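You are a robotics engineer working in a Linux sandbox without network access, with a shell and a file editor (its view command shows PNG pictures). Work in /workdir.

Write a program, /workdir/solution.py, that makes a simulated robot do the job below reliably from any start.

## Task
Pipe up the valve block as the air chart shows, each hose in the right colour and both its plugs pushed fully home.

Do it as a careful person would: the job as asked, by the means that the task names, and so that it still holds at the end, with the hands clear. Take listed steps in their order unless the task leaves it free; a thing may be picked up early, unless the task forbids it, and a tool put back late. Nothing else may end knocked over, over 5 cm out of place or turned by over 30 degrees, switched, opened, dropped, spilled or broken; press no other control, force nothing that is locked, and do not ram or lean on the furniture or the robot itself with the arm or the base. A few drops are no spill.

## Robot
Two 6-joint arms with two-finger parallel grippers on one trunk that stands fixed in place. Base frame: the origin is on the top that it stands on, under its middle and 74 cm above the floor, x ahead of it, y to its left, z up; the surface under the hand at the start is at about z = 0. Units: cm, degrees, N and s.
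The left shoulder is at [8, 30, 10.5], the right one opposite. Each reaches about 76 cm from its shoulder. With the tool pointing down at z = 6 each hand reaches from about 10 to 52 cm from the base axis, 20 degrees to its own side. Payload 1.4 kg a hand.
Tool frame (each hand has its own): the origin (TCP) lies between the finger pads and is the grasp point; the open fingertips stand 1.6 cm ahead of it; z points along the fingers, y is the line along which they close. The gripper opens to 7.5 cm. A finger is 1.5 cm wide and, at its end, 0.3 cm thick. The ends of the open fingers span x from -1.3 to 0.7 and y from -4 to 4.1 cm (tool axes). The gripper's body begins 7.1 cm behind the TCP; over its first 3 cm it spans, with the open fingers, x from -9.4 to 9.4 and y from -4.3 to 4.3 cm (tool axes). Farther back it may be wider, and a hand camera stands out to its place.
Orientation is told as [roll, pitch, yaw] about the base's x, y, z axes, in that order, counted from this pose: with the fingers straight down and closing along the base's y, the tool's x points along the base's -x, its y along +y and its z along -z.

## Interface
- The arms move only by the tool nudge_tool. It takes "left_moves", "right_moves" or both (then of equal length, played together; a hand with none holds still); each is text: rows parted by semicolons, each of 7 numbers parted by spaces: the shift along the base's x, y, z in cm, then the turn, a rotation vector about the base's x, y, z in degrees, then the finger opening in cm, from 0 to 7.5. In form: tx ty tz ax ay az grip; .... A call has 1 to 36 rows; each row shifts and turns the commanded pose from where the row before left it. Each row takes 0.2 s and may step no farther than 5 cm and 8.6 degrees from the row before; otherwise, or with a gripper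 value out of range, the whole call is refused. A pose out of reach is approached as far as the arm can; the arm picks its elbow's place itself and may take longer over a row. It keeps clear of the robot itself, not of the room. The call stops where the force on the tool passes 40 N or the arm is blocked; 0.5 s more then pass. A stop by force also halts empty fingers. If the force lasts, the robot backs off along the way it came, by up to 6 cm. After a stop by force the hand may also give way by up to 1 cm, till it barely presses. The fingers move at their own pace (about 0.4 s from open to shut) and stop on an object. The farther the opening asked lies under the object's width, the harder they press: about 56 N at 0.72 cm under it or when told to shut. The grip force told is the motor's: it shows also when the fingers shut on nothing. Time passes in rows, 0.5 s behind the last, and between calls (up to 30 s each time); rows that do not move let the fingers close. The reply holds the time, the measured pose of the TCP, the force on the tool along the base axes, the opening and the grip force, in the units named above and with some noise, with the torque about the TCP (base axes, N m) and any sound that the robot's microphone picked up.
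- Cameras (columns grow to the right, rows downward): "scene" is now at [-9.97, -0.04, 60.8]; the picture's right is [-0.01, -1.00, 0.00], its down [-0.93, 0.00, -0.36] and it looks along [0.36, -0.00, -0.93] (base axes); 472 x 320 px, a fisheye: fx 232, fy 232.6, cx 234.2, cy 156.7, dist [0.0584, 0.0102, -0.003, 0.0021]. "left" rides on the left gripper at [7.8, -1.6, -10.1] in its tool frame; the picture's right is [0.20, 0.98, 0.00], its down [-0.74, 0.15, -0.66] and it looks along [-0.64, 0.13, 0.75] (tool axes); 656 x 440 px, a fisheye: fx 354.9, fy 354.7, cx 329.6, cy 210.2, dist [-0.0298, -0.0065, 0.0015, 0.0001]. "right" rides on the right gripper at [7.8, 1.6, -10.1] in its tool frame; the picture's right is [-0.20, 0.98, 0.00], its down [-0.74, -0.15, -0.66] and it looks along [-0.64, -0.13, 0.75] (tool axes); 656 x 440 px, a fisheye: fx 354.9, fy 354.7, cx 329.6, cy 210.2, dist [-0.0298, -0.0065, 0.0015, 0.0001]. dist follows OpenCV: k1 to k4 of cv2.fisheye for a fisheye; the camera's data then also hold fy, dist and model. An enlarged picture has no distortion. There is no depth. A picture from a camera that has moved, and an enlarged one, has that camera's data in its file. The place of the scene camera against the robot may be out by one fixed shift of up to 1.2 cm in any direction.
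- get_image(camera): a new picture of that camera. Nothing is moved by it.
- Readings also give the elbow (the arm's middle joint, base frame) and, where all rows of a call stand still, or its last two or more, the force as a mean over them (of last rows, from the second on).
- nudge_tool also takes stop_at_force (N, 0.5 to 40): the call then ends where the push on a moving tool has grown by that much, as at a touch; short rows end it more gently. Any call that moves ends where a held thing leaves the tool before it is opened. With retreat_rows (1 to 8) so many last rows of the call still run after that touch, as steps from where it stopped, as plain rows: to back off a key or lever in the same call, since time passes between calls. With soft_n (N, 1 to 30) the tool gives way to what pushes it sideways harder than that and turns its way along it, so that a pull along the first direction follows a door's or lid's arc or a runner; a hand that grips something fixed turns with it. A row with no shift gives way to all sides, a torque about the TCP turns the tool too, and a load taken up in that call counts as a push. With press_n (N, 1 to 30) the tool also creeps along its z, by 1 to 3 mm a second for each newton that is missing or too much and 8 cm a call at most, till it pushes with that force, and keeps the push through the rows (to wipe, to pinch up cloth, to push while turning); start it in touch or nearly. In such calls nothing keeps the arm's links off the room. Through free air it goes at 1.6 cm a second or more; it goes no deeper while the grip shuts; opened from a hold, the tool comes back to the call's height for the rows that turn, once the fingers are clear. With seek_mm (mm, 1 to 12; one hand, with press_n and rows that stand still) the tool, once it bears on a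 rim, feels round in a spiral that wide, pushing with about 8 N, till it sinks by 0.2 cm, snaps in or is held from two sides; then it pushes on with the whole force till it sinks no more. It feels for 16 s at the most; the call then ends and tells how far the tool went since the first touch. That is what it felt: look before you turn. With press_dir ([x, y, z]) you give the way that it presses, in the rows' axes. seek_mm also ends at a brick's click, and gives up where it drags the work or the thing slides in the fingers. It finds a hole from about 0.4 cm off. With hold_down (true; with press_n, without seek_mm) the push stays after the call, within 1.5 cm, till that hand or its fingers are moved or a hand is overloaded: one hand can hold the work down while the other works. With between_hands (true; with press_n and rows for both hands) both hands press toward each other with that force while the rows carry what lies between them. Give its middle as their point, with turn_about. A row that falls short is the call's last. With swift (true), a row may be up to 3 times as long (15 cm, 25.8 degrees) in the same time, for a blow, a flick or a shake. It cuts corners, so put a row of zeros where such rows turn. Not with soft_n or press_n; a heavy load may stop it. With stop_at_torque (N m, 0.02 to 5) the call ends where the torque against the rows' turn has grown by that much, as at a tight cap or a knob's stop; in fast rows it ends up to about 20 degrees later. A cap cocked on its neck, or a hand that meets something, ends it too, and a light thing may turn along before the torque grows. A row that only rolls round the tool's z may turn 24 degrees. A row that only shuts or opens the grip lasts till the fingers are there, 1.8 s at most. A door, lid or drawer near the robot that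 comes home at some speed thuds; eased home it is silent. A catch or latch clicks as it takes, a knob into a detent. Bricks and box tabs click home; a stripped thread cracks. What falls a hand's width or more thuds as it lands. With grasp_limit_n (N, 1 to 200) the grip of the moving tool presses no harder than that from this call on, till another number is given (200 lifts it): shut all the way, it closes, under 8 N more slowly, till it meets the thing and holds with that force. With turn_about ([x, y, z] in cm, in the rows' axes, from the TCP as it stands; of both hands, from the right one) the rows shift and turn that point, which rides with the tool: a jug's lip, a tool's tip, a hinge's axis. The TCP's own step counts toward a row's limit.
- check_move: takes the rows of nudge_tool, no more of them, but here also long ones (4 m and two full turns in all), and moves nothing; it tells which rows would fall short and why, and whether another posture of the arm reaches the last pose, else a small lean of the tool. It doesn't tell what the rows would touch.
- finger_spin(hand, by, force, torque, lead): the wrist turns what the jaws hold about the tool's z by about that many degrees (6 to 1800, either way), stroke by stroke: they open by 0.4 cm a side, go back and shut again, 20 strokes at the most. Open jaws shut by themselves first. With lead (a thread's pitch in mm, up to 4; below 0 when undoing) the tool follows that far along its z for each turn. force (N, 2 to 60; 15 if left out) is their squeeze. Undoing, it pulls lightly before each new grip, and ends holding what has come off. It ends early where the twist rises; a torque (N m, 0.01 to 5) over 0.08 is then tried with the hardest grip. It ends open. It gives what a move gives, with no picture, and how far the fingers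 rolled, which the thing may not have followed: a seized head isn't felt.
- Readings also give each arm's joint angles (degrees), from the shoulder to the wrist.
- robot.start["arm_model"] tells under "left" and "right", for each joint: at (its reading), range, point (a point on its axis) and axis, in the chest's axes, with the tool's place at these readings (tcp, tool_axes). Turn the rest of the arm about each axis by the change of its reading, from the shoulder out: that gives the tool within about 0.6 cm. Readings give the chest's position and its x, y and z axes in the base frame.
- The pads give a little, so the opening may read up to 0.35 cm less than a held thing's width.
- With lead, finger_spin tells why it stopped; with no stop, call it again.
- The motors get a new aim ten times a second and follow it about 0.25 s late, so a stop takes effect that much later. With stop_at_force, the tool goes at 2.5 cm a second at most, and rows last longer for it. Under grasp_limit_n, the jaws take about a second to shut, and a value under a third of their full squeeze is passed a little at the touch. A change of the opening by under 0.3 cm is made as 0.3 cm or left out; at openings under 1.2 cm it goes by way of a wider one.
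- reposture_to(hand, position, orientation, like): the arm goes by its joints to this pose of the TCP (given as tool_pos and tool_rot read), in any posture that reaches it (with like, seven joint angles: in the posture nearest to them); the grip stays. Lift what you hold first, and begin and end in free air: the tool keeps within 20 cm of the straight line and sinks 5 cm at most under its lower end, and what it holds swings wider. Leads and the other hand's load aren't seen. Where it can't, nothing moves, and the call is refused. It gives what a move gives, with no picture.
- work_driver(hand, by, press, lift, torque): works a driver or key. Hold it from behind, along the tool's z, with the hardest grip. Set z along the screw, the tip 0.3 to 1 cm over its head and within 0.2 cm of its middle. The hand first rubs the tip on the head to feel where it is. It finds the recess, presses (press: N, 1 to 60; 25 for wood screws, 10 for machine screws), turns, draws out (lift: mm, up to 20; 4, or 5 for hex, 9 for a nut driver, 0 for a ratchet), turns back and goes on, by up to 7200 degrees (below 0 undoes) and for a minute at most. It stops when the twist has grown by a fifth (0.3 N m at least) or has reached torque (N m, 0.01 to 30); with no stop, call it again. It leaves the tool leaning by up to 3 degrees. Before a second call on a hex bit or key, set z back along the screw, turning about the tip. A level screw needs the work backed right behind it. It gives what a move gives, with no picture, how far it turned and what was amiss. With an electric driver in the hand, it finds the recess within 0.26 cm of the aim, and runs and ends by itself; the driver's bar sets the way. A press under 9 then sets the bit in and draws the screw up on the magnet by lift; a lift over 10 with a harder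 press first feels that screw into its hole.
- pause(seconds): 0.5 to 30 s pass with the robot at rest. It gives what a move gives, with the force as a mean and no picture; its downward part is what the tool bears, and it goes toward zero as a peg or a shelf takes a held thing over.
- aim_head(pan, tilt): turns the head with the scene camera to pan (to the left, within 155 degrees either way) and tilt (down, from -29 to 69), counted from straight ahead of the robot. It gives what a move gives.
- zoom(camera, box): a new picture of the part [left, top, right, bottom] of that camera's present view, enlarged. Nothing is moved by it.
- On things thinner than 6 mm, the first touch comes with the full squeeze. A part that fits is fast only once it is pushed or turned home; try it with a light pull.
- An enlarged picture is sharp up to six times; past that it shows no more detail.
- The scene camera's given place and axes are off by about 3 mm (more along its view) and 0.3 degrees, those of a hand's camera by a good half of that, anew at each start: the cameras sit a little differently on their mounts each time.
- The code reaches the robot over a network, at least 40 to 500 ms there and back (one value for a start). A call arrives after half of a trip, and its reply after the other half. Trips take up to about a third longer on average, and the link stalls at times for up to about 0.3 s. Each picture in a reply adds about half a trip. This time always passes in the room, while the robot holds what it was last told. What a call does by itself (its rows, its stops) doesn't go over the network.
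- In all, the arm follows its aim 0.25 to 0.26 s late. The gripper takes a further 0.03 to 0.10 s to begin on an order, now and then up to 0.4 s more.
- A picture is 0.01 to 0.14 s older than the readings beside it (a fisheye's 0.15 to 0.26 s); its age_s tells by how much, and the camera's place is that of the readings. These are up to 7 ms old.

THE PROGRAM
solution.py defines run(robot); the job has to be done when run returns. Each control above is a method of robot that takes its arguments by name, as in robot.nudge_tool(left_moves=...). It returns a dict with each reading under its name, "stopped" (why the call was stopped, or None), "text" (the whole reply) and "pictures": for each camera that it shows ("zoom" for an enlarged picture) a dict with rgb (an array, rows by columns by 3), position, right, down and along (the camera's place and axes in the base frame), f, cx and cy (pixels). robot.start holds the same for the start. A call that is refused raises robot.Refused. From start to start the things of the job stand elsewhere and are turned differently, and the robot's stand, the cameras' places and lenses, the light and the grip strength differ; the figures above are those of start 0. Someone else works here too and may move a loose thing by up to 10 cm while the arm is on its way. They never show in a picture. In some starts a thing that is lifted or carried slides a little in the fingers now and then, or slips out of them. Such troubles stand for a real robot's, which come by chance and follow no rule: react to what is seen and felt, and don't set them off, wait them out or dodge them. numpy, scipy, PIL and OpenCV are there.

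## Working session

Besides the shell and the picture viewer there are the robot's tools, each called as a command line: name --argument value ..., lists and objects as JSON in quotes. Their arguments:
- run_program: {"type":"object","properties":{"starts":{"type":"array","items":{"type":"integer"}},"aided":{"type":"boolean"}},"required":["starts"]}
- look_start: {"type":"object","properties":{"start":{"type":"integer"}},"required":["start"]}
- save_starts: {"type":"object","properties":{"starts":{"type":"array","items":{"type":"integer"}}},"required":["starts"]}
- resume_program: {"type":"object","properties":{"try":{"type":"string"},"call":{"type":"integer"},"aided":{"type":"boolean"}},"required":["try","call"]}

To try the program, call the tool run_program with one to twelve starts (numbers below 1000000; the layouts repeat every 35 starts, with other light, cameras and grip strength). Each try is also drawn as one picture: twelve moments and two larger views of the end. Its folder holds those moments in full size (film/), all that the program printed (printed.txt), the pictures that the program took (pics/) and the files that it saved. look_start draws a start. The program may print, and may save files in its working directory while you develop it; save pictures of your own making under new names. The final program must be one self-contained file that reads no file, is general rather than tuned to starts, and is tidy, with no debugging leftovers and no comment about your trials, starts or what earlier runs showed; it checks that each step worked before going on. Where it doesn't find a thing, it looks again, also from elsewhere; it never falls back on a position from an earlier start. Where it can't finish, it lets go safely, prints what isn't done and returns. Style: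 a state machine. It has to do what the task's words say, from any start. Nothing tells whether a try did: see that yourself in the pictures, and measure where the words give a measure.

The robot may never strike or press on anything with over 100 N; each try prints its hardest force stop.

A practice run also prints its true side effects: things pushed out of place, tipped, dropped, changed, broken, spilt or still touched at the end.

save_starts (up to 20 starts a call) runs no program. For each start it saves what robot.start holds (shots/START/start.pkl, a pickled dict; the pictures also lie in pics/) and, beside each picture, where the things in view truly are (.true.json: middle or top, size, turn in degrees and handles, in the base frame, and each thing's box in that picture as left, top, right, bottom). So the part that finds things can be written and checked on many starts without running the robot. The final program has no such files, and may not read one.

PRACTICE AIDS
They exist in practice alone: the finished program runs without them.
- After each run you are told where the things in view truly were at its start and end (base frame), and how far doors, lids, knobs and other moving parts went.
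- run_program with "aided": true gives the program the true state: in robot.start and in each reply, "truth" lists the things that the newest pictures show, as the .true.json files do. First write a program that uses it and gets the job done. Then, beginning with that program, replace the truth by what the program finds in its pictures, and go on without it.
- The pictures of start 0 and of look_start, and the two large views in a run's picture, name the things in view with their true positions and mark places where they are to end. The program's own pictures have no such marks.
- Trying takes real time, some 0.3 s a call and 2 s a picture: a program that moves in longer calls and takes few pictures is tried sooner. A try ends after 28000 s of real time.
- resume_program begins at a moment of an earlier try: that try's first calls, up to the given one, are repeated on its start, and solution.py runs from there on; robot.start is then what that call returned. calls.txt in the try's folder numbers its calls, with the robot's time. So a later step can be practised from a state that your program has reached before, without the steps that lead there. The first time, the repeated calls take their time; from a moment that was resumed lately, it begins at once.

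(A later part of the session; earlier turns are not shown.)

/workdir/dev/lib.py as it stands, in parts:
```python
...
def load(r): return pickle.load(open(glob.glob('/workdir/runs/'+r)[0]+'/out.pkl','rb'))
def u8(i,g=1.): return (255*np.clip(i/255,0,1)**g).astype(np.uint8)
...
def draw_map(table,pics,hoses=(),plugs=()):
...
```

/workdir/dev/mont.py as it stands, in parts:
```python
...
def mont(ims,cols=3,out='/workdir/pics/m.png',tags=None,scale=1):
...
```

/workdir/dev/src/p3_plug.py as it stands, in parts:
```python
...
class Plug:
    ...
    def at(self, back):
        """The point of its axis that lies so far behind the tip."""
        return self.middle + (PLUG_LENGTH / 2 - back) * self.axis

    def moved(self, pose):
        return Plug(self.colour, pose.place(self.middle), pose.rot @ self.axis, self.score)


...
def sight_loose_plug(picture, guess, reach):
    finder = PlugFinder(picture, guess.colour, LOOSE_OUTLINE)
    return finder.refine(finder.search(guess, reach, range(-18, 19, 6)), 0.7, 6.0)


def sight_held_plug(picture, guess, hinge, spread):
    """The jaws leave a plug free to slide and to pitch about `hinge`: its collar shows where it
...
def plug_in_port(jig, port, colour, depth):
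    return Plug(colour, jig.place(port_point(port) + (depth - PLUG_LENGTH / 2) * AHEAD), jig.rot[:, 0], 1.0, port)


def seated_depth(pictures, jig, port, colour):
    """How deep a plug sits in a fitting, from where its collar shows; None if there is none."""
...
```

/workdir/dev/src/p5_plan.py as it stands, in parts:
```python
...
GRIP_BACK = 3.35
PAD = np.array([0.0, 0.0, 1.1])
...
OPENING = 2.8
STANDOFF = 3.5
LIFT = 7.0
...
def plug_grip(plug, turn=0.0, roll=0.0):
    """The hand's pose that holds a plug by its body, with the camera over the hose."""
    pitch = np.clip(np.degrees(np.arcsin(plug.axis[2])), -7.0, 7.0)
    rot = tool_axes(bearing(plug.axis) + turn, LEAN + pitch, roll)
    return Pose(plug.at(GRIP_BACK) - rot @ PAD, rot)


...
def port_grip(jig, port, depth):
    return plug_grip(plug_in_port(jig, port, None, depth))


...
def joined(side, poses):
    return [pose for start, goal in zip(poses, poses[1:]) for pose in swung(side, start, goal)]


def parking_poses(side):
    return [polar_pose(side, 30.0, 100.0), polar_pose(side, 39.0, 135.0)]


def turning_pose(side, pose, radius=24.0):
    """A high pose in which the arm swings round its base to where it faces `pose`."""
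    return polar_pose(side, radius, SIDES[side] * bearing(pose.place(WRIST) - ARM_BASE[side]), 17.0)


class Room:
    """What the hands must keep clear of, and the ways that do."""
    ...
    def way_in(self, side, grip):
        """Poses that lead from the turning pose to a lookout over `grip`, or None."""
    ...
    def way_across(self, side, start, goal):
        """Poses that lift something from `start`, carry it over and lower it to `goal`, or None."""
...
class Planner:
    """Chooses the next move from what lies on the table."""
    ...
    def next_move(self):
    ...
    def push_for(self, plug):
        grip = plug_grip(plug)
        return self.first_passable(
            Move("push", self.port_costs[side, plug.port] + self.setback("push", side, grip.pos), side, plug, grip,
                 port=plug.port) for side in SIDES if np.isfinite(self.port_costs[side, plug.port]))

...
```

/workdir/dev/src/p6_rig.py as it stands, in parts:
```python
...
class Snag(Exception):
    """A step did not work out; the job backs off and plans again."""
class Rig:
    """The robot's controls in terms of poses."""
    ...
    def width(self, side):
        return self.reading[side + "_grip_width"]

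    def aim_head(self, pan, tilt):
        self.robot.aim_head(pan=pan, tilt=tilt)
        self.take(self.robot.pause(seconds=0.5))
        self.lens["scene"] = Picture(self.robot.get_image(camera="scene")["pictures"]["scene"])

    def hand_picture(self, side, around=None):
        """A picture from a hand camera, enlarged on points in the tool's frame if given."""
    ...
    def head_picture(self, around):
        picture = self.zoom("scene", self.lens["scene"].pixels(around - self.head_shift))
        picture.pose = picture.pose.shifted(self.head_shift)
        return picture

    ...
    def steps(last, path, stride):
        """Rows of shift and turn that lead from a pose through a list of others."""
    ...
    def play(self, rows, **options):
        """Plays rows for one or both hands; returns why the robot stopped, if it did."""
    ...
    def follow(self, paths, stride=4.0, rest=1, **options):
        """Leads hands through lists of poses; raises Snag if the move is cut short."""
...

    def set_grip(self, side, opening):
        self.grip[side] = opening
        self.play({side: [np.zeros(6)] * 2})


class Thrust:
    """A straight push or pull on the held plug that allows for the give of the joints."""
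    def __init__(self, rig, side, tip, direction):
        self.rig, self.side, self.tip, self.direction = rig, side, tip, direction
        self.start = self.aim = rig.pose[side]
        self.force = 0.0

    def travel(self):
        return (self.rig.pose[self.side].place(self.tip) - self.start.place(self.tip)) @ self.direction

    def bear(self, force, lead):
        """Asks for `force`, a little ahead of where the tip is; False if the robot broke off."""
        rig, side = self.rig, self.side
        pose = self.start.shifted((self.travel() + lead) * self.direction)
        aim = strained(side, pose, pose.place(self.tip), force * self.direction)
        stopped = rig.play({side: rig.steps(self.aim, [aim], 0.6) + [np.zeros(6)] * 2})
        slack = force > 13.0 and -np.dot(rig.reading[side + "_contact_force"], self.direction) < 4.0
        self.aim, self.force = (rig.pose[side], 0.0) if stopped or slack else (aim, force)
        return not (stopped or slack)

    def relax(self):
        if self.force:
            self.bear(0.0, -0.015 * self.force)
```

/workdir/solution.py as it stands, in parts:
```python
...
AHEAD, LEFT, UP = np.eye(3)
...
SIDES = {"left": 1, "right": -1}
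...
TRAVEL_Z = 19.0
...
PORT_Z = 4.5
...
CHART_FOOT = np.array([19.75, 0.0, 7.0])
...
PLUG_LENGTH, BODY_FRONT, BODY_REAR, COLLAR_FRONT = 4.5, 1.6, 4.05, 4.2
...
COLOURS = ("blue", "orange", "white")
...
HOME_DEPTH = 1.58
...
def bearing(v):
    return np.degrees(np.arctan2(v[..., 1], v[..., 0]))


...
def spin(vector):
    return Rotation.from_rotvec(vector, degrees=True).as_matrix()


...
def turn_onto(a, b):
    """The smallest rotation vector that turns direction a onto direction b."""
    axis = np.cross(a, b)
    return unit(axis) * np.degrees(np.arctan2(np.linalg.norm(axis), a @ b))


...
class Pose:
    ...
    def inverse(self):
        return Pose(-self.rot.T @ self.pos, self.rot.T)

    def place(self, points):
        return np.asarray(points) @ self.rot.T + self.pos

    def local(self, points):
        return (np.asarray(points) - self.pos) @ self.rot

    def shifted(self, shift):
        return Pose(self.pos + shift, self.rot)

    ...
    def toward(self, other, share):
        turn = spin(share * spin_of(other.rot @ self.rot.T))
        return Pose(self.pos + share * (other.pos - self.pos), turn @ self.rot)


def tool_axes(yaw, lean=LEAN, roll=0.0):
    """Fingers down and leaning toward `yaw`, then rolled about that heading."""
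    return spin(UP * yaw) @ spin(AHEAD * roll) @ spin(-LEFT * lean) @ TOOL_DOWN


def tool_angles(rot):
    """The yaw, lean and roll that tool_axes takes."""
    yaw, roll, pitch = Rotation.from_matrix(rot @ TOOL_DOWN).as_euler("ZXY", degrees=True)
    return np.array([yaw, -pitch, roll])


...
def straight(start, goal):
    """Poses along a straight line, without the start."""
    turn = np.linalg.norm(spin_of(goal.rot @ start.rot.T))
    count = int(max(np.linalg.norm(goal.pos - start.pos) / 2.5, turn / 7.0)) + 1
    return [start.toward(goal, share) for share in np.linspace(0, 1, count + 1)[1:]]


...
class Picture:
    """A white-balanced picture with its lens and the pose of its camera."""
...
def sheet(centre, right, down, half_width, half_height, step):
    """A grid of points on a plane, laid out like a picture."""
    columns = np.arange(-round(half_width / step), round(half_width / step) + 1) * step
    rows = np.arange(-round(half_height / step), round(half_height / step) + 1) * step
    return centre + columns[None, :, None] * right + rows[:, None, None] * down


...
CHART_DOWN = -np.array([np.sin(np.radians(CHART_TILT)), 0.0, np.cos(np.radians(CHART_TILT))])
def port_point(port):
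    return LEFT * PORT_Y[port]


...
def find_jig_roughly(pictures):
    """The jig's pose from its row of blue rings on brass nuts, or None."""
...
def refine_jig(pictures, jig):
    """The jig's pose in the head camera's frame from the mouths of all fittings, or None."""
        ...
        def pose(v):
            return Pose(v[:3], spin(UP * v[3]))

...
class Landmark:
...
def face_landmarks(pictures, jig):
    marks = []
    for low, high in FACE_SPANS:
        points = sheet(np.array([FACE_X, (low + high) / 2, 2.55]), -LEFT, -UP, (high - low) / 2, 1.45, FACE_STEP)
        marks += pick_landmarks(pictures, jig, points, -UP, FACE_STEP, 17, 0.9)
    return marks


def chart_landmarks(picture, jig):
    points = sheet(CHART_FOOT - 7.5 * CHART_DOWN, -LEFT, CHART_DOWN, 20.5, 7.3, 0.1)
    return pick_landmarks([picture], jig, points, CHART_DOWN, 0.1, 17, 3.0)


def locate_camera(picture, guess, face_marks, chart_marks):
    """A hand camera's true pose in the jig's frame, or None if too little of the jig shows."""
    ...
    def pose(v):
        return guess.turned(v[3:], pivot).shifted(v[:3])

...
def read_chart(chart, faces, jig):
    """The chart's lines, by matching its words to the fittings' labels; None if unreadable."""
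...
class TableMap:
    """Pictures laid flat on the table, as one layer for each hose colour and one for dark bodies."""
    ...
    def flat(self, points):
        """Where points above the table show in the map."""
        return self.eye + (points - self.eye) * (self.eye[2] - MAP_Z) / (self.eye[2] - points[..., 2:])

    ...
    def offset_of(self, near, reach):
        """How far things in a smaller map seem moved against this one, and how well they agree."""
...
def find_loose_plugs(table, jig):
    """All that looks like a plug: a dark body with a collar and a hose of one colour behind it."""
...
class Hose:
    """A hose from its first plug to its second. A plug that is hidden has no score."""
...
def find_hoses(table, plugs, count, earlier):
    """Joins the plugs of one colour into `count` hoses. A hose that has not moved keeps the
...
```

View /workdir/start0/pics/000_scene.png

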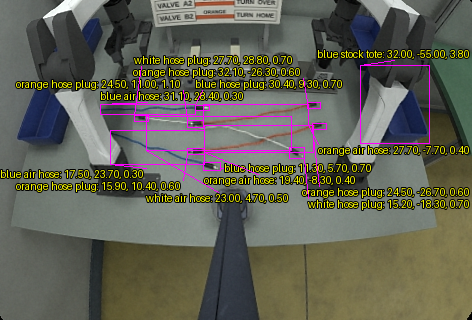

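```bash
cd /workdir; for r in 011_start0 011_start6; do echo == $r; grep -E "push|PLUG|TRUE|heard|tip \[" runs/$r/log.txt | grep -v "^\[[0-9]* [0-9]*s p[0-9]*\]    tip \[-[1-3]" | sed -e 's/dq \[[^]]*\]//' -e 's/rot \[[^]]*\]//' -e 's/M \[[^]]*\]//' | cut -c1-230; done
```

```text
== 011_start0
[12 10s p8] PLUG blue hose plug left [30.4  9.3  0.7] -92.60 port 2
[26 36s p15]    tip [-5.05  0.01  0.88] ang [ 0.   -3.27  0.36] tool [ 0.36 32.17  0.05]
[32 44s p18]    tip [-0.7  -0.01  0.04] ang [ 0.   -0.03  0.2 ] tool [ 0.2  28.93  0.02]
[34 46s p19]    tip [-0.52  0.08 -0.1 ] ang [ 0.    0.31 -0.32] tool [-0.32 28.59  0.11]
[36 49s p20]   push 0.25 0 tip [0.08 0.01 0.08]    None
[37 51s p20]   push 0.18 3 tip [ 0.16 -0.03  0.11]    None
[38 52s p20]   push 0.26 6 tip [ 0.21 -0.01  0.12]    None
[39 54s p20]   push 0.31 9 tip [ 1.08 -0.07  0.27]    None
[40 56s p20]   push 1.18 12 tip [ 1.4  -0.04  0.25]    None
[41 56s p21]    tip [1.11 0.03 0.04] ang [ 0.    0.33 -0.6 ] tool [-0.6  28.57  0.48]
[42 58s p21]   push 1.50 15 tip [ 1.47 -0.02  0.27]    None
[43 60s p21]   push 1.57 18 tip [ 1.52 -0.01  0.28]    None
[44 62s p21]   push 1.62 21 tip [1.12 0.02 0.19]    stopped in row 4 (left hand): the force on the tool passed its limit at 41 N (the readings are from after the stop); the commanded pose is now the measured one
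[45 62s p22]    tip [1.04 0.04 0.05] ang [ 0.    1.16 -0.69] tool [-0.7  27.74  0.63]
[52 76s p25] TRUE [(array([36.3, 13. ,  4.5]), array([ 1.  , -0.05,  0.05]))]
[53 76s p26] PLUG white hose plug left [27.7 28.8  0.7] 79.22 port 4
[67 101s p33]    tip [-4.71  0.93  0.98] ang [ 0.   -1.53  1.73] tool [ 1.74 33.63  0.47]
[73 109s p36]    tip [-0.74 -0.1   0.05] ang [ 0.    0.07 -0.18] tool [-0.18 32.03 -0.14]
[75 111s p37]    tip [-0.45  0.06 -0.02] ang [ 0.   -0.04 -0.11] tool [-0.11 32.14 -0.01]
[77 113s p38]   push 0.25 0 tip [-0.03  0.01  0.02]    None
[78 115s p38]   push 0.07 3 tip [ 0.01 -0.01  0.06]    None
[79 116s p38]   push 0.11 6 tip [ 0.06 -0.05  0.08]    None
[80 118s p38]   push 0.16 9 tip [ 0.49 -0.07  0.18]    None
[81 120s p38]   push 0.59 12 tip [ 1.17 -0.05  0.23]    None
[82 120s p39]    tip [ 0.9  -0.01  0.08] ang [ 0.   -0.81 -0.21] tool [-0.21 32.91  0.12]
[83 122s p39]    . left n 5 [36.09, 5.46, 5.39] [-0.3, -30.7, -0.6] F [-15.97, 2.9, 1.14] w 1.25  ['heard: snap', 'stops so far: 1, the hardest at 41 N']
[83 122s p39]   push 1.27 15 tip [ 1.69 -0.05  0.27]    None
[84 124s p39]   push 1.79 18 tip [ 1.85 -0.02  0.27]    None
[85 125s p39]   push 1.95 21 tip [ 1.93 -0.    0.25]    None
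[86 125s p40]    tip [ 1.44 -0.03  0.06] ang [ 0.    0.58 -0.55] tool [-0.55 31.52  0.44]
[87 128s p40]   push 2.03 24 tip [2.  0.  0.3]    None
[88 129s p40]   push 2.10 27 tip [ 1.51 -0.01  0.14]    stopped in row 4 (left hand): the arm was blocked; the commanded pose is now the measured one
[95 143s p43] TRUE [(array([36.8,  5. ,  4.5]), array([1., 0., 0.]))]
[96 143s p44] PLUG orange hose plug right [21.5  2.5  0.9] 115.35 port 6
[110 170s p51]    tip [-4.76  0.63  1.06] ang [ 0.   -3.25 -0.91] tool [-0.81 30.45  1.81]
[116 178s p54]    tip [-0.72  0.01 -0.03] ang [ 0.    0.21 -0.  ] tool [-0.   26.99 -0.31]
[118 180s p55]    tip [-0.43  0.   -0.03] ang [ 0.    0.23 -0.01] tool [-0.01 26.97 -0.34]
[121 187s p57]    tip [0.57 0.03 0.06] ang [-0.    3.82  5.17] tool [ 5.03 23.38  2.09]
[123 187s p59]    tip [0.46 0.04 0.32] ang [-0.    1.44  4.87] tool [ 4.82 23.26  2.09]
[131 205s p62] TRUE [(array([35.9, -3.1,  4.5]), array([1.  , 0.05, 0.05]))]
== 011_start6
[12 10s p8] PLUG blue hose plug left [28.7 47.4  0.6] 95.19 port 1
[26 34s p15]    tip [-4.09  1.42 -0.71] ang [-0.    1.98  1.97] tool [ 1.96 26.52  0.35]
[32 40s p18]    tip [-0.69 -0.25  0.05] ang [ 0.   -0.05 -0.34] tool [-0.34 28.55 -0.25]
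[34 42s p19]    tip [-0.48  0.11  0.08] ang [ 0.   -0.18  0.22] tool [ 0.22 28.68 -0.26]
[36 44s p20]   push 0.25 0 tip [ 0.14 -0.07 -0.08]    None
[37 45s p20]   push 0.24 3 tip [ 0.31 -0.17 -0.01]    None
[38 47s p20]   push 0.41 6 tip [ 0.59 -0.05  0.06]    None
[39 48s p20]   push 0.69 9 tip [1.04 0.   0.12]    None
[40 50s p20]   push 1.14 12 tip [1.31 0.04 0.09]    None
[41 50s p21]    tip [1.06 0.   0.02] ang [ 0.   -0.26  0.14] tool [ 0.14 28.76 -0.19]
[42 52s p21]   push 1.41 15 tip [1.52 0.07 0.11]    None
[43 54s p21]    . left n 5 [36.33, 17.64, 6.46] [0.6, -32.5, -0.7] F [-20.57, 3.15, 2.1] w 1.17  ['heard: snap']
[43 54s p21]   push 1.62 18 tip [1.98 0.06 0.2 ]    None
[44 55s p21]   push 2.08 21 tip [2.09 0.12 0.17]    None
[45 55s p22]    tip [ 1.57 -0.    0.  ] ang [-0.    0.87  0.31] tool [ 0.31 27.63  0.15]
[46 57s p22]   push 2.19 24 tip [ 1.63 -0.01 -0.09]    stopped in row 5 (left hand): the arm was blocked; the commanded pose is now the measured one
[52 68s p25] TRUE [(array([36.8, 18. ,  4.5]), array([1., 0., 0.]))]
[53 68s p26] PLUG orange hose plug right [ 27.7 -43.8   0.7] -95.44 port 7
[73 97s p36]    tip [-0.73  0.01  0.09] ang [ 0.   -0.33 -0.06] tool [-0.06 30.93  0.38]
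[75 99s p37]    tip [-0.38  0.05  0.01] ang [ 0.   -0.12 -0.13] tool [-0.13 30.72  0.19]
[77 101s p38]   push 0.25 0 tip [ 0.24  0.04 -0.07]    None
[78 103s p38]   push 0.34 3 tip [0.46 0.02 0.02]    None
[79 104s p38]   push 0.56 6 tip [ 0.71 -0.01  0.02]    None
[80 106s p38]   push 0.81 9 tip [1.15 0.   0.1 ]    None
[81 108s p38]   push 1.25 12 tip [1.45 0.   0.06]    None
[82 108s p39]    tip [1.13 0.08 0.01] ang [-0.    0.14  0.38] tool [ 0.38 30.46  0.29]
[83 110s p39]    . right n 5 [36.13, -17.84, 5.98] [3.0, -30.6, -4.7] F [-18.33, -2.24, 1.5] w 1.24  ['heard: snap', 'stops so far: 1']
[83 110s p39]   push 1.55 15 tip [1.98 0.04 0.14]    None
[84 111s p39]   push 2.08 18 tip [ 2.06 -0.01  0.09]    None
[85 113s p39]   push 2.16 21 tip [ 2.13 -0.02  0.14]    None
[86 113s p40]    tip [ 1.59  0.08 -0.01] ang [-0.    1.04  0.42] tool [ 0.42 29.56 -0.15]
[87 116s p40]   push 2.23 24 tip [ 1.73 -0.03  0.09]    None
[88 117s p40]   push 1.83 27 tip [1.72 0.06 0.46]    None
[89 119s p40]   push 1.82 30 tip [1.73 0.11 0.74]    None
[90 119s p41]    tip [1.52 0.03 0.41] ang [ 0.   -0.03 -0.52] tool [-0.52 30.63  1.38]
[91 119s p42]    tip [1.52 0.03 0.41] ang [ 0.   -0.04 -0.53] tool [-0.53 30.64  1.38]
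[92 124s p42]   push 1.73 0 tip [ 1.33  0.11 -0.87]    stopped in row 22 (right hand): the force on the tool passed its limit at 46 N (the readings are from after the stop); the commanded pose is now the measured one
[93 124s p43]    tip [ 1.48  0.06 -0.58] ang [-0.    0.78  0.79] tool [ 0.81 29.82 -1.34]
[95 124s p45]    tip [1.32 0.09 0.24] ang [ 0.   -9.21  1.03] tool [ 0.82 29.81 -1.36]
[96 128s p45]   push 1.73 -8 tip [ 0.72 -0.02 -0.44]    None
[97 128s p46]    tip [1.32 0.09 0.24] ang [ 0.   -9.15  1.05] tool [ 0.82 29.75 -1.5 ]
[98 131s p46]   push 1.73 0 tip [ 1.21  0.03 -0.13]    None
[104 142s p49] TRUE [(array([ 36.7, -18. ,   4.5]), array([1.  , 0.  , 0.05]))]
[105 142s p50] PLUG white hose plug right [19.7 18.2  0.7] 87.27 port 4
[119 165s p57]    tip [-4.49 -0.24  0.43] ang [ 0.   -0.45  2.87] tool [ 2.85 30.35 -2.73]
[125 172s p60]    tip [-0.78 -0.03  0.03] ang [-0.    0.16  0.12] tool [ 0.12 29.74  0.29]
[127 174s p61]    tip [-0.47 -0.01 -0.05] ang [-0.    0.21  0.2 ] tool [ 0.2  29.69  0.29]
[130 180s p63]    tip [ 0.88  0.07 -0.28] ang [-0.    9.39  2.13] tool [ 2.04 20.51  0.65]
[132 180s p65]    tip [0.84 0.09 0.08] ang [-0.    3.96  2.01] tool [ 1.96 20.64  0.83]
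[140 196s p68] TRUE [(array([36.2, -0.1,  4.5]), array([1.  , 0.05, 0.05]))]
```

```bash
cd /workdir; cat dev/t19.py; cat dev/t18.py | head -60
```

```text
from lib import *
LINES=[Line('white',(4,9)),Line('blue',(1,2)),Line('blue',(0,3)),Line('orange',(5,8)),Line('orange',(6,7))]
for s in eval(sys.argv[1]):
    L=load('009_start%d'%s); g=Picture(L[0]).gains; P=[Picture(p,g) for p in L[1:4]]
    jig=find_jig_roughly(P); jig=refine_jig([Picture(p,g) for p in L[4:7]],jig)
    for p in P: p.pose=p.pose.shifted(UP*(PORT_Z-jig.pos[2]))
    jig=jig.shifted(UP*(PORT_Z-jig.pos[2]))
    table=TableMap(P,np.array([22,2,0]),23,64)
    plugs=find_loose_plugs(table,jig)
    H=[]
    for col,n in zip(COLOURS,(2,2,1)): H+=find_hoses(table,[p for p in plugs if p.colour==col][:6],n,[])[0]
    room=Room(jig,table,[]); t0=time.time(); pl=Planner(room,LINES,H,[],0)
    print('==',s,jig.pos,'ports',[[round(float(pl.port_costs[sd,p]),1) for p in range(10)] for sd in SIDES])
    for w in pl.wanted():
        F=list(pl.fits(*w)); m=pl.first_passable(F); t1=time.time()
        txt='%-6s %s %4.0f crowd %.1f n%d '%(w[1].colour,w[1].middle[:2],bearing(w[1].axis),pl.crowding(pl.clutter(w[0],w[1]),w[1]),len(F))
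        if F: txt+='best %.1f '%min(f.cost for f in F)
        if m: txt+='-> %.1f %s %d %s look %s'%(m.cost,m.side,m.port,m.style,m.way_in[-1].pos-m.grip.pos)
        if not m or m.cost>5.5:
            m=pl.first_passable(pl.shifts_of(*w))
            txt+='\n          SHIFT '+('%.1f %s %s %s -> %s %.0f (%.1fs)'%(m.cost,m.side,m.grip.pos,tool_angles(m.grip.rot),m.goal.pos,tool_angles(m.goal.rot)[0],time.time()-t1) if m else 'none')
        print(txt)
from lib import *
for s in (0,2,6):
    L=load('011_start%d'%s); g=Picture(L[0]).gains; P=[Picture(p,g) for p in L[-3:]]
    jig=find_jig_roughly([Picture(p,g) for p in L[1:4]]); jig=refine_jig([Picture(p,g) for p in L[4:7]],jig)
    print([(c,p) for c,p in true_plugs(L[-1]['truth']) if p[2]>2])
    for col in COLOURS:
        o=[]
        for port in range(10):
            d=seated_depth(P,jig,port,col); o.append('%s(%.2f)'%('%.2f'%d if d else '-',seated_depth.debug))
        print(col,*o)
```

```bash
cd /workdir; df -h . | tail -1; du -sh runs; ls runs/011_start2/pics | head -12; ls runs/011_start2/pics | wc -l; du -sh runs/011_start2/pics runs/011_start2/out.pkl; cat runs/011_start2/pics/$(ls runs/011_start2/pics | grep json | sed -n 12p) | head -c 900; echo; head -20 runs/011_start2/calls.txt | cut -c1-150; cat dev/mont.py
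```

```text
/dev/vda        252G  2.5G   79G   4% /
1012M	runs
000_left.json
000_left.png
000_right.json
000_right.png
000_scene.json
000_scene.png
005_scene.json
005_scene.png
006_zoom.json
006_zoom.png
007_zoom.json
007_zoom.png
102
18M	runs/011_start2/pics
42M	runs/011_start2/out.pkl
{"position": [-7.75, 0.0, 62.9], "right": [0.0004, -1.0, 0.0], "down": [-0.788, -0.0003, -0.6157], "along": [0.6157, 0.0002, -0.788], "f": 232.0, "cx": 234.2, "cy": 156.7, "fy": 232.6, "dist": [0.0584, 0.0102, -0.003, 0.0021], "model": "fisheye", "age_s": 0.203}
1 7.7 s nudge_tool
2 8.9 s aim_head
3 10.2 s pause
4 10.3 s get_image
5 10.6 s zoom
6 10.9 s zoom
7 11.2 s zoom
8 11.8 s zoom
9 12.0 s zoom
10 12.3 s zoom
11 12.7 s zoom
12 13.0 s get_image
13 21.0 s nudge_tool
14 24.7 s nudge_tool
15 24.9 s get_image
16 25.4 s zoom
17 27.1 s nudge_tool
18 27.2 s zoom
19 29.2 s nudge_tool
20 29.4 s zoom
import sys,pickle,cv2,numpy as np
def mont(ims,cols=3,out='/workdir/pics/m.png',tags=None,scale=1):
    if scale!=1: ims=[cv2.resize(i,None,fx=scale,fy=scale,interpolation=cv2.INTER_AREA if scale<1 else cv2.INTER_CUBIC) for i in ims]
    H=max(i.shape[0] for i in ims);W=max(i.shape[1] for i in ims)
    rows=(len(ims)+cols-1)//cols
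    M=np.zeros((rows*H,cols*W,3),np.uint8)
    for k,i in enumerate(ims):
        if i.ndim==2: i=np.dstack([i]*3)
        M[k//cols*H:k//cols*H+i.shape[0],k%cols*W:k%cols*W+i.shape[1]]=i
        if tags: cv2.putText(M,str(tags[k]),(k%cols*W+4,k//cols*H+14),0,0.5,(255,255,0),1,cv2.LINE_AA)
    cv2.imwrite(out,M[:,:,::-1])
if __name__=='__main__':
    L=pickle.load(open(sys.argv[1]+'/out.pkl','rb'))
    idx=eval(sys.argv[2]) if len(sys.argv)>2 else range(len(L))
    mont([L[i]['rgb'] for i in idx],tags=[f"{i} {L[i]['tag']}" for i in idx],cols=int(sys.argv[3]) if len(sys.argv)>3 else 3,scale=float(sys.argv[4]) if len(sys.argv)>4 else 1)
```

```bash
cd /workdir; cat > dev/src/p7_job.py <<'EOF'


# ---------------------------------------------------------------- the job

HEAD_AIMS = [(0, 52), (10, 58), (-10, 58), (0, 46)]
TABLE_TILES = [(20.0, 62.0), (-22.0, 22.0), (-58.0, -20.0)]
JAW_VIEW = sheet(PAD, AHEAD, LEFT, 2.6, 2.6, 2.6)
PROBES = [(0.0, 0.0), (0.0, 0.0), (0.0, 0.2), (0.0, -0.2), (0.17, 0.05), (-0.17, 0.05), (0.0, 0.38), (0.0, -0.38)]
LEAST_LEAN = 35.0
MOST_FRUITLESS = 14


def box_round(point, half):
    return point + np.array(list(itertools.product((-half, half), (-half, half), (-half / 2, half / 2))))


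def nominal_hold(colour):
    """A well-taken plug in the tool's frame."""
    return plug_in_port(Pose(np.zeros(3), np.eye(3)), 0, colour, 0.0).moved(
        port_grip(Pose(np.zeros(3), np.eye(3)), 0, 0.0).inverse())


@dataclass
class Trip:
    """What is known during one move, from leaving the parking place to coming back."""
    move: Move
    pickup: Pose = None
    held: Plug = None
    drift: Pose = None
    engaged: bool = False
    misses: int = 0
    regrips: int = 0
    snags: int = 0


class Job:
    """The state machine. Each state does its step, checks it and returns the next state."""

    def __init__(self, robot):
        self.rig = Rig(robot)
        self.jig = self.lines = self.face_marks = self.chart_marks = None
        self.table = self.room = self.trip = None
        self.hoses, self.seated, self.home = [], [], set()
        self.earlier = {colour: [] for colour in COLOURS}
        self.failures = []
        self.looks = self.shifts = self.fruitless = 0

    def run(self):
        state = self.unfold
        while state is not None:
            note("STATE", state.__name__)  # DEV
            self.rig.robot.tag = state.__name__  # DEV
            try:
                state = state()
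            except (Snag, self.rig.robot.Refused) as snag:
                note("SNAG", snag)  # DEV
                state = self.after_snag(snag)

    @property
    def side(self):
        return self.trip.move.side

    @property
    def hand(self):
        return self.rig.pose[self.side]

    def go(self, path, **options):
        self.rig.follow({self.side: path}, **options)

    # Looking and planning.

    def unfold(self):
        self.rig.follow({side: way_to_park(side, self.rig.pose[side]) for side in SIDES})
        return self.locate

    def table_pictures(self):
        return [self.rig.head_picture(np.array([[x, y, 0.0] for x in (5.0, 44.0) for y in span])) for span in TABLE_TILES]

    def locate(self):
        rig = self.rig
        for aim in HEAD_AIMS:
            rig.aim_head(*aim)
            rough = find_jig_roughly(self.table_pictures())
            if rough is None:
                continue
            faces = [rig.head_picture(rough.place([[0.0, y + dy, z] for dy in (-11.5, 11.5) for z in (-2.0, 5.0)]))
                     for y in (21.0, 0.0, -26.0)]
            jig = refine_jig(faces, rough)
            if jig is None:
                continue
            chart = rig.head_picture(jig.place([CHART_FOOT + y * LEFT - height * CHART_DOWN
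                                                for y in (-24.0, 24.0) for height in (-2.0, 31.0)]))
            self.lines = read_chart(chart, faces, jig)
            if self.lines:
                self.face_marks, self.chart_marks = face_landmarks(faces, jig), chart_landmarks(chart, jig)
                rig.head_shift = (PORT_Z - jig.pos[2]) * UP
                self.jig = jig.shifted(rig.head_shift)
                note("jig", self.jig.pos, bearing(jig.rot[:, 0]), rig.head_shift, self.lines)  # DEV
                return self.survey
        return self.give_up("the valve block or its chart could not be made out")

    def survey(self):
        pictures = self.table_pictures()
        self.seated = []
        for line in self.lines:
            for port in line.ports:
                depth = seated_depth(pictures, self.jig, port, line.colour)
                if depth is not None or port in self.home:  # DEV
                    note("port", port, depth, seated_depth.debug, port in self.home)  # DEV
                if depth is not None and depth < 1.0:
                    self.home.discard(port)
                if depth is not None or port in self.home:
                    self.seated.append(plug_in_port(self.jig, port, line.colour, depth or HOME_DEPTH))
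        self.table = TableMap(pictures, np.array([22.0, 2.0]), 23.0, 64.0)
        loose = [plug for plug in find_loose_plugs(self.table, self.jig)
                 if all(np.linalg.norm(plug.middle - self.table.flat(seat.middle)) > 2.5 for seat in self.seated)]
        self.hoses = []
        for colour in COLOURS:
            plugs = [plug for plug in self.seated if plug.colour == colour]
            count = sum(line.colour == colour for line in self.lines)
            if len(plugs) < 2 * count:
                plugs += [plug for plug in loose if plug.colour == colour][:2 * count + 2 - len(plugs)]
            hoses, self.earlier[colour] = find_hoses(self.table, plugs, count, self.earlier[colour])
            self.hoses += hoses
        self.room = Room(self.jig, self.table, [plug.port for plug in self.seated])
        note_survey(self)  # DEV
        return self.plan

    def plan(self):
        if len(self.home) == 2 * len(self.lines):
            return self.finish
        if self.fruitless >= MOST_FRUITLESS:
            return self.give_up("too many moves in a row have failed")
        planner = Planner(self.room, self.lines, self.hoses, self.failures, self.shifts)
        pushes = [planner.push_for(plug) for plug in self.seated if plug.port not in self.home]
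        move = next((push for push in pushes if push), None) or planner.next_move()
        self.fruitless += 1
        if move is None:
            return self.look_again
        note("MOVE", move.kind, move.cost, move.side, move.plug.colour, move.plug.middle, bearing(move.plug.axis), "port", move.port, move.style, "grip", move.grip.pos, tool_angles(move.grip.rot), "goal", move.goal and move.goal.pos)  # DEV
        self.trip = Trip(move)
        return self.approach

    def look_again(self):
        self.looks += 1
        self.rig.aim_head(*HEAD_AIMS[self.looks % len(HEAD_AIMS)])
        return self.survey

    # Taking a plug or a hose.

    def approach(self):
        move = self.trip.move
        self.rig.grip[self.side] = OPENING
        self.go(joined(self.side, [self.hand, parking_poses(self.side)[0], move.way_in[0]]) + move.way_in[1:])
        return {"fit": self.take_plug, "shift": self.take_hose, "push": self.regrip}[move.kind]

    def table_offset(self, point):
        """How far from its place in the map the hand camera sees what lies round a point."""
        near = TableMap([self.rig.hand_picture(self.side)], point, 7.0, 7.0)
        return self.table.offset_of(near, 3.5)

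    def sight(self, guess, reach):
        picture = self.rig.hand_picture(self.side, self.hand.local(box_round(guess.middle, 4.0)))
        plug = sight_loose_plug(picture, guess, reach)
        note("sight", plug.middle, bearing(plug.axis), plug.axis[2], plug.score, "moved", plug.middle - guess.middle)  # DEV
        return plug

    def take_plug(self):
        move = self.trip.move
        offset, agreement = self.table_offset(move.plug.at(PLUG_LENGTH))
        note("offset", offset, agreement)  # DEV
        plug = self.sight(move.plug, 3.0)
        for height in (2.0, 0.0, 0.0):
            if plug.score < 0.4:
                raise Snag("the plug is not where it was")
            grip = plug_grip(plug, *move.style)
            if height == 0.0 and np.linalg.norm(grip.pos - self.hand.pos) < 0.35:
                break
            self.go([grip.shifted(height * UP)], stride=1.5 if height else 0.7)
            plug = self.sight(plug, 1.0)
        note("at grip", self.hand.local(plug.at(GRIP_BACK)) - PAD)  # DEV
        self.rig.set_grip(self.side, 0.0)
        self.trip.pickup = self.hand
        self.check_width()
        self.trip.held = nominal_hold(plug.colour)
        return self.carry

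    def check_width(self):
        if not 0.95 < self.rig.width(self.side) < 1.55:
            raise Snag("the fingers do not hold a plug's body")

    def take_hose(self):
        move = self.trip.move
        offset, agreement = self.table_offset(move.grip.pos)
        note("offset", offset, agreement)  # DEV
        if agreement < 0.45:
            raise Snag("the hose is not where it was")
        self.go([move.grip.shifted(offset + 2.0 * UP)], stride=1.5)
        self.rig.feel(self.side, [move.grip.shifted(offset - 1.0 * UP)])
        self.rig.set_grip(self.side, 0.0)
        self.trip.pickup = self.hand
        if not 0.08 < self.rig.width(self.side) < 1.55:
            raise Snag("the fingers have missed the hose")
        return self.shift

    def shift(self):
        self.shifts += 1
        self.lay_down(self.trip.move.goal.shifted((self.trip.pickup.pos - self.trip.move.grip.pos) * UP))
        return self.withdraw

    def lay_down(self, goal):
        path = self.room.way_across(self.side, self.hand, goal) or [goal.shifted(LIFT * UP), goal]
        self.go(path[:-1] + [goal.shifted(1.5 * UP)], stride=2.0, stop_at_force=18)
        self.rig.feel(self.side, [goal])
        self.rig.set_grip(self.side, OPENING)

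    # Fitting a plug.

    def carry(self):
        path = self.room.way_across(self.side, self.hand, self.trip.move.goal)
        if path is None:
            path = self.room.way_across(self.side, self.trip.move.grip, self.trip.move.goal)
        self.go(path, stride=2.0, stop_at_force=18)
        return self.inspect

    def inspect(self):
        """Measures how the plug sits in the fingers."""
        trip = self.trip
        self.check_width()
        picture = self.rig.hand_picture(self.side, JAW_VIEW)
        held = sight_held_plug(picture, trip.held.moved(self.hand), self.hand.rot[:, 1], 5.0).moved(self.hand.inverse())
        nominal = nominal_hold(held.colour)
        pitch, seat = turn_onto(nominal.axis, held.axis)[1], held.at(GRIP_BACK) - PAD
        note("held", seat, "along", seat @ nominal.axis, "pitch", pitch, held.score)  # DEV
        if held.score < 0.25 or abs(pitch) > 12.0 or np.linalg.norm(seat) > 1.1:
            raise Snag("the plug sits badly in the fingers")
        trip.held = held
        return self.align

    def locate_hand(self):
        """The hand's true pose in the jig's frame."""
        trip = self.trip
        picture = self.rig.hand_picture(self.side)
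        for drift in (trip.drift, self.jig.inverse()):
            camera = drift and locate_camera(picture, drift @ picture.pose, self.face_marks, self.chart_marks)
            if camera:
                trip.drift = camera @ picture.pose.inverse()
                return trip.drift @ self.hand
        raise Snag("the hand camera cannot make out the fittings")

    def steer(self, tool, want, gain=1.0):
        """Moves the hand from its true pose in the jig's frame toward another."""
        want = tool.toward(want, gain)
        turn = self.jig.rot @ want.rot @ tool.rot.T @ self.jig.rot.T
        self.go([Pose(self.hand.pos + self.jig.rot @ (want.pos - tool.pos), turn @ self.hand.rot)], stride=0.6, rest=2)

    def tip_offset(self, tool):
        offset = tool.place(self.trip.held.at(0.0)) - port_point(self.trip.move.port)
        note("   tip", offset, "tilt", turn_onto(AHEAD, tool.rot @ self.trip.held.axis), "tool", tool_angles(tool.rot))  # DEV
        return offset

    def lined_up(self, tip):
        """The hand's pose that holds the plug square to its fitting with its tip at a given offset."""
        held, level = self.trip.held, tool_axes(0.0)
        lean = tool_angles(spin(turn_onto(level @ held.axis, AHEAD)) @ level)[1]
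        rot = tool_axes(0.0, max(lean, LEAST_LEAN))
        return Pose(port_point(self.trip.move.port) + tip - rot @ held.at(0.0), rot)

    def align(self):
        target = np.array([0.0, *PROBES[self.trip.misses]])
        tool = self.locate_hand()
        self.tip_offset(tool)  # DEV
        for gap, gain in [(2.0, 1.0), (1.0, 1.0), (0.5, 0.9)] + [(0.25, 0.7)] * 6:
            self.steer(tool, self.lined_up(target - gap * AHEAD), gain)
            tool = self.locate_hand()
            error = self.tip_offset(tool) - target
            if gap < 0.6 and error[0] > -0.55 and np.linalg.norm(error[1:]) < 0.09:
                break
        if np.linalg.norm(error[1:]) > 0.4 or error[0] < -1.0:
            raise Snag("the plug cannot be lined up with its fitting")
        return self.push

    def push(self):
        trip = self.trip
        thrust = Thrust(self.rig, self.side, trip.held.at(0.0), self.jig.rot[:, 0])
        try:
            if not trip.engaged:
                gap = -(trip.drift @ self.hand).place(trip.held.at(0.0))[0]
                thrust.bear(0.0, gap + 0.2)
            all(thrust.bear(force, 0.1) for force in (3.0, 6.0, 9.0, 11.5))
            trip.engaged = self.tip_offset(self.locate_hand())[0] > 0.4
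            if trip.engaged:
                for force in (14.0, 16.0, 18.0, 20.0):
                    snapped = thrust.snapped
                    if not thrust.bear(force, 0.1) or snapped:
                        break
                self.tip_offset(self.locate_hand())  # DEV
        finally:
            thrust.relax()
        if trip.engaged:
            trip.snapped = thrust.snapped  # DEV
            return self.tug
        trip.misses += 1
        if trip.misses == len(PROBES):
            raise Snag("the plug does not find its fitting")
        self.back_out()
        return self.inspect

    def back_out(self):
        gap = -(self.trip.drift @ self.hand).place(self.trip.held.at(0.0))[0]
        self.go([self.hand.shifted(-max(STANDOFF - gap, 0.0) * self.jig.rot[:, 0])], stride=0.7)

    def tug(self):
        """A plug that is home stays at full depth under a light pull."""
        trip = self.trip
        self.tip_offset(self.locate_hand())  # DEV
        thrust = Thrust(self.rig, self.side, trip.held.at(0.0), -self.jig.rot[:, 0])
        try:
            all(thrust.bear(force, 0.0) for force in (5.0, 9.0))
            self.tip_offset(self.locate_hand())  # DEV
        finally:
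            thrust.relax()
        depth = self.tip_offset(self.locate_hand())[0]
        note("RESULT", trip.snapped, depth)  # DEV
        if trip.snapped or depth > 1.4:
            self.home.add(trip.move.port)
            self.fruitless = self.shifts = 0
            return self.release
        trip.regrips += 1
        if trip.regrips > 2:
            raise Snag("the plug does not go home")
        return self.regrip

    def regrip(self):
        """Takes a plug that sticks in its fitting afresh, by the rear of its body."""
        trip, move = self.trip, self.trip.move
        self.rig.set_grip(self.side, OPENING)
        plug = plug_in_port(Pose(np.zeros(3), np.eye(3)), move.port, move.plug.colour, 1.2)
        for _ in range(5):
            tool = self.locate_hand()
            plug = self.sight(plug.moved(trip.drift.inverse()), 1.0).moved(trip.drift)
            depth = np.clip(plug.at(0.0)[0], 0.3, HOME_DEPTH)
            plug = plug_in_port(Pose(np.zeros(3), np.eye(3)), move.port, plug.colour, depth)
            want = plug_grip(plug).shifted(-0.2 * AHEAD)
            distance = np.linalg.norm(want.pos - tool.pos)
            if distance < 0.2:
                break
            self.steer(tool, want.shifted(-want.rot[:, 2] * (2.0 if distance > 3.5 else 0.0)))
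        self.rig.set_grip(self.side, 0.0)
        self.check_width()
        trip.held, trip.engaged = plug.moved(self.locate_hand().inverse()), True
        return self.push

    def release(self):
        self.rig.set_grip(self.side, OPENING)
        self.go([self.hand.shifted(-3.0 * self.hand.rot[:, 2])], stride=1.0)
        return self.withdraw

    def withdraw(self):
        way = self.room.way_in(self.side, self.hand) or self.trip.move.way_in
        path = [self.hand.shifted(2.0 * UP)] + way[::-1]
        self.go(path + joined(self.side, [path[-1]] + parking_poses(self.side)))
        self.trip = None
        return self.survey

    # Mishaps and endings.

    def after_snag(self, snag):
        trip = self.trip
        if trip is None:
            return self.give_up(snag)
        trip.snags += 1
        if trip.snags == 1:
            self.failures.append(trip.move)
        if trip.snags > 4:
            return self.give_up(snag)
        return self.let_go

    def let_go(self):
        """Leaves a plug in its fitting if it has got that far, and lays it down again otherwise."""
        trip = self.trip
        holding = self.rig.grip[self.side] == 0.0 and self.rig.width(self.side) > 0.08
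        if holding and trip.pickup and not trip.engaged and trip.snags < 3:
            if trip.drift:
                self.back_out()
            if np.linalg.norm(self.hand.pos - trip.pickup.pos) > 1.5:
                self.lay_down(trip.pickup.shifted(0.2 * UP))
        return self.release

    def finish(self):
        print("All hoses are fitted.")

    def give_up(self, reason):
        def stop():
            for side in SIDES:
                if self.rig.grip[side] == 0.0:
                    self.rig.set_grip(side, OPENING)
            missing = [line for line in self.lines or [] if not self.home.issuperset(line.ports)]
            print(f"Not done, as {reason}:", ", ".join(f"a {line.colour} hose" for line in missing) or "all hoses")
        return stop


def run(robot):
    robot = Rec(robot)  # DEV
    try:  # DEV
        Job(robot).run()  # DEV
    finally:  # DEV
        robot.save()  # DEV
    return  # DEV
    Job(robot).run()
EOF
python - <<'EOF'
import re
p='/workdir/dev/src/p5_plan.py'; s=open(p).read()
s=s.replace('''def turning_pose(side''','''def way_to_park(side, start):
    yaw, lean, roll = tool_angles(start.rot)
    top = Pose(np.append(start.pos[:2], max(TRAVEL_Z, start.pos[2])), tool_axes(yaw, max(lean, 12.0), roll))
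    return straight(start, top) + joined(side, [top] + parking_poses(side))


def turning_pose(side''')
open(p,'w').write(s)
p='/workdir/dev/src/p6_rig.py'; s=open(p).read()
s=s.replace('''    def set_grip(''','''    def feel(self, side, path):
        """Leads a hand slowly through a list of poses until it touches something."""
        self.play({side: self.steps(self.pose[side], path, 0.4)}, stop_at_force=6)

    def set_grip(''')
s=s.replace('''        self.force = 0.0

''','''        self.force = 0.0
        self.snapped = False

''')
s=s.replace('''        slack = force''','''        self.snapped |= "snap" in rig.reading["text"]
        note("   bear", force, "travel", self.travel())  # DEV
        slack = force''')
open(p,'w').write(s)
p='/workdir/dev/src/p3_plug.py'; s=open(p).read()
open(p,'w').write(s+('' if s.endswith('\n') else '\n'))
EOF
cat > dev/rec.py <<'EOF'


import pickle as _pk
def note(*a):
    if Rec.me: Rec.me.log(*a)
def note_survey(job):
    R=Rec.me
    if not R: return
    for h in job.hoses: R.log('  hose',h.plugs[0].colour,[(p.port if p.port is not None else (round(float(p.middle[0]),1),round(float(p.middle[1]),1),round(float(bearing(p.axis))),round(float(p.score),2))) for p in h.plugs],'sure' if h.sure else 'UNSURE')
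    R.surveys.append(dict(pic=len(R.pics)-1,hoses=[dict(path=h.path,plugs=[(p.colour,p.middle,p.axis,p.score,p.port) for p in h.plugs]) for h in job.hoses],jig=(job.jig.pos,job.jig.rot),shift=job.rig.head_shift,home=set(job.home)))
    T={}
    for p in R.pics[-3:]:
        for t in p['truth'] or []:
            if 'plug' in t['name']: T[tuple(t['centre'])]=t['name'][0]
    if T: R.log('  TRUE',' '.join('%s(%.1f,%.1f,%.1f)'%(n,*c) for c,n in sorted(T.items(),key=lambda i:(i[1],-i[0][1]))))
    R.save()
class Rec:
    """Development wrapper: keeps pictures, readings and notes."""
    me=None
    def __init__(s,robot):
        s.r=robot; s.start=robot.start; s.Refused=robot.Refused; s.last=robot.start; s.pics=[]; s.n=0; s.tag=''
        s.f=open('log.txt','w'); s.truth=None; Rec.me=s; s.surveys=[]
    def __getattr__(s,name):
        def call(**k):
            r=getattr(s.r,name)(**k); s.n+=1
            if 'left_tool_pos' in r: s.last=r
            if r.get('truth'): s.truth=r['truth']
            for c,p in r.get('pictures',{}).items():
                p={a:b for a,b in p.items() if a!='rgb'}; p.update(tag=s.tag,kind=c,cam=k.get('camera'),truth=r.get('truth'),call=s.n,read={a:b for a,b in s.last.items() if a not in('pictures','truth','arm_model','text')})
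                s.pics.append(p)
            if name=='nudge_tool':
                for h in('left','right'):
                    if h+'_moves' in k:
                        extra=[l[:150] for l in r['text'].split('\n') if not l.startswith(('left_','right_','chest','head','time_s','left joints','right joints','stops so far'))]
                        s.log('   .',h,'n',k[h+'_moves'].count(';')+1,r[h+'_tool_pos'],r[h+'_tool_rot'],'F',r.get(h+'_mean force',r[h+'_contact_force']),'w',r[h+'_grip_width'],{a:b for a,b in k.items() if 'moves' not in a} or '',extra or '')
            return r
        return call
    def log(s,*a):
        with np.printoptions(precision=2,suppress=True,linewidth=200):
            print('[%d %.0fs p%d]'%(s.n,s.last['time_s'],len(s.pics)-1),*[('%.2f'%v if isinstance(v,(float,np.floating)) else v) for v in a],file=s.f,flush=True)
    def save(s):
        _pk.dump(dict(pics=s.pics,surveys=s.surveys),open('rec.pkl','wb'))
EOF
cat > dev/build.sh <<'EOF'
#!/bin/bash
# build.sh dev | clean
cd /workdir
if [ "$1" = clean ]; then cat dev/src/p*.py | grep -v '# DEV$' | cat -s > /tmp/s.py; python dev/tidy.py /tmp/s.py > solution.py
else cat dev/src/p*.py dev/rec.py "${@:2}" > solution.py; fi
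python -m py_compile solution.py && wc -l solution.py
EOF
chmod +x dev/build.sh
for f in dev/src/p*.py; do tail -c1 $f | xxd -p; done
cat >> dev/lib.py <<'EOF'
class Run:
    def __init__(s,r):
        s.dir=glob.glob('/workdir/runs/'+r)[0]; d=pickle.load(open(s.dir+'/rec.pkl','rb')); s.pics=d['pics']; s.surveys=d['surveys']
    def raw(s,i):
        p=dict(s.pics[i]); p['rgb']=cv2.imread('%s/pics/%03d_%s.png'%(s.dir,p['call']+1,p['kind']))[...,::-1]; return p
    def pic(s,i):
        p=s.raw(i); g=None
        if p['kind']=='zoom':
            j=next((j for j in range(i,-1,-1) if s.pics[j]['kind']==p['cam']),None)
            if j is not None: g=Picture(s.raw(j)).gains
        P=Picture(p,g)
        if p['cam']=='scene' and s.surveys: P.pose=P.pose.shifted(s.surveys[0]['shift'])
        return P
    def show(s,idx,cols=3,scale=1,g=0.7,out='/workdir/pics/m.png'):
        mont([u8(s.pic(i).rgb,g) for i in idx],cols,out,['%d %s'%(i,s.pics[i]['tag']) for i in idx],scale)
    def map(s,k):
        v=s.surveys[k]; P=[s.pic(i) for i in range(v['pic']-2,v['pic']+1)]; t=TableMap(P,np.array([22,2,0]),23,64)
        H=[Hose([Plug(*p) for p in h['plugs']],h['path']) for h in v['hoses']]
        return draw_map(t,P,H,[p for h in H for p in h.plugs])
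EOF
dev/build.sh dev
```

```text
1739 solution.pybash: xxd: command not found
bash: xxd: command not found
bash: xxd: command not found
bash: xxd: command not found
bash: xxd: command not found
bash: xxd: command not found
bash: xxd: command not found
bash: xxd: command not found
```

run_program --starts '[0,2]' --aided true

```text
start 0: the program ran to its end; ended at 1237 s after 704 calls; force stops 0; side effects: none; picture: runs/013_start0/film.png
truly, at the start (base frame, cm): blue air hose middle [31.1, 28.4, 0.3]; blue hose plug middle [31.7, 47.4, 0.7], turned 177.0 degrees; blue hose plug middle [30.4, 9.3, 0.7], turned -2.0 degrees; blue air hose middle [17.5, 23.7, 0.3]; blue hose plug middle [23.6, 41.8, 0.7], turned 160.0 degrees; blue hose plug middle [11.3, 5.7, 0.7], turned -18.0 degrees; orange air hose middle [27.7, -7.7, 0.4]; orange hose plug middle [24.5, 11.0, 1.1], turned -179.0 degrees; orange hose plug middle [32.1, -26.3, 0.6], turned 13.0 degrees; orange air hose middle [19.4, -8.3, 0.4]; orange hose plug middle [15.9, 10.4, 0.6], turned -173.0 degrees; orange hose plug middle [24.5, -26.7, 0.6], turned 15.0 degrees; white air hose middle [23.0, 4.7, 0.5]; white hose plug middle [27.7, 28.8, 0.7], turned 169.0 degrees; white hose plug middle [15.2, -18.3, 0.7], turned -61.0 degrees; blue stock tote middle [32.0, -55.0, 3.8], turned -90.0 degrees
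truly, at the end (base frame, cm): blue air hose middle [28.1, 19.4, 3.0]; blue hose plug middle [36.8, 9.0, 4.5], turned 93.0 degrees; blue air hose middle [26.8, 17.3, 2.9]; blue hose plug middle [36.8, 13.0, 4.5], turned 94.0 degrees; orange air hose middle [27.0, -8.0, 2.9]; orange hose plug middle [36.8, -3.0, 4.5], turned -89.0 degrees; orange hose plug middle [36.8, -13.0, 4.5], turned -92.0 degrees; orange air hose middle [27.9, -9.1, 3.0]; orange hose plug middle [36.8, 1.0, 4.5], turned 90.0 degrees; orange hose plug middle [36.8, -18.0, 4.5], turned 91.0 degrees; white air hose middle [27.5, -10.9, 3.1]; white hose plug middle [36.7, -28.5, 4.5], turned 90.0 degrees
All hoses are fitted.

start 2: the program ran to its end; ended at 1074 s after 622 calls; force stops 1, the hardest at 40 N; side effects: none; picture: runs/013_start2/film.png
truly, at the start (base frame, cm): blue air hose middle [31.1, 22.2, 0.3]; blue hose plug middle [31.9, 41.2, 0.7], turned 176.0 degrees; blue hose plug middle [30.3, 3.1, 0.7], turned -2.0 degrees; blue air hose middle [26.0, 26.5, 0.3]; blue hose plug middle [28.1, 45.5, 0.7], turned 172.0 degrees; blue hose plug middle [24.0, 7.6, 0.7], turned -6.0 degrees; orange air hose middle [31.7, -26.8, 0.3]; orange hose plug middle [31.7, -7.7, 0.7], turned 179.0 degrees; orange hose plug middle [31.8, -45.8, 0.7], turned 1.0 degrees; orange air hose middle [21.2, -24.3, 0.3]; orange hose plug middle [18.4, -5.5, 0.7], turned -173.0 degrees; orange hose plug middle [24.0, -43.2, 0.7], turned 9.0 degrees; white air hose middle [16.6, 6.5, 0.3]; white hose plug middle [14.7, 31.0, 0.7], turned 5.0 degrees; white hose plug middle [18.6, -18.0, 0.7], turned 5.0 degrees; blue stock tote middle [32.0, 60.0, 3.8], turned -90.0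 degrees
truly, at the end (base frame, cm): blue air hose middle [28.0, 14.4, 3.0]; blue air hose middle [26.8, 12.9, 3.0]; orange air hose middle [27.7, -13.9, 3.0]; orange hose plug middle [36.8, -23.0, 4.5], turned -91.0 degrees; orange air hose middle [27.0, -13.0, 2.5]; orange hose plug middle [36.8, -18.0, 4.5], turned 93.0 degrees; white air hose middle [27.2, -16.3, 2.9]; white hose plug middle [36.5, -33.5, 4.5], turned -90.0 degrees
All hoses are fitted.
```

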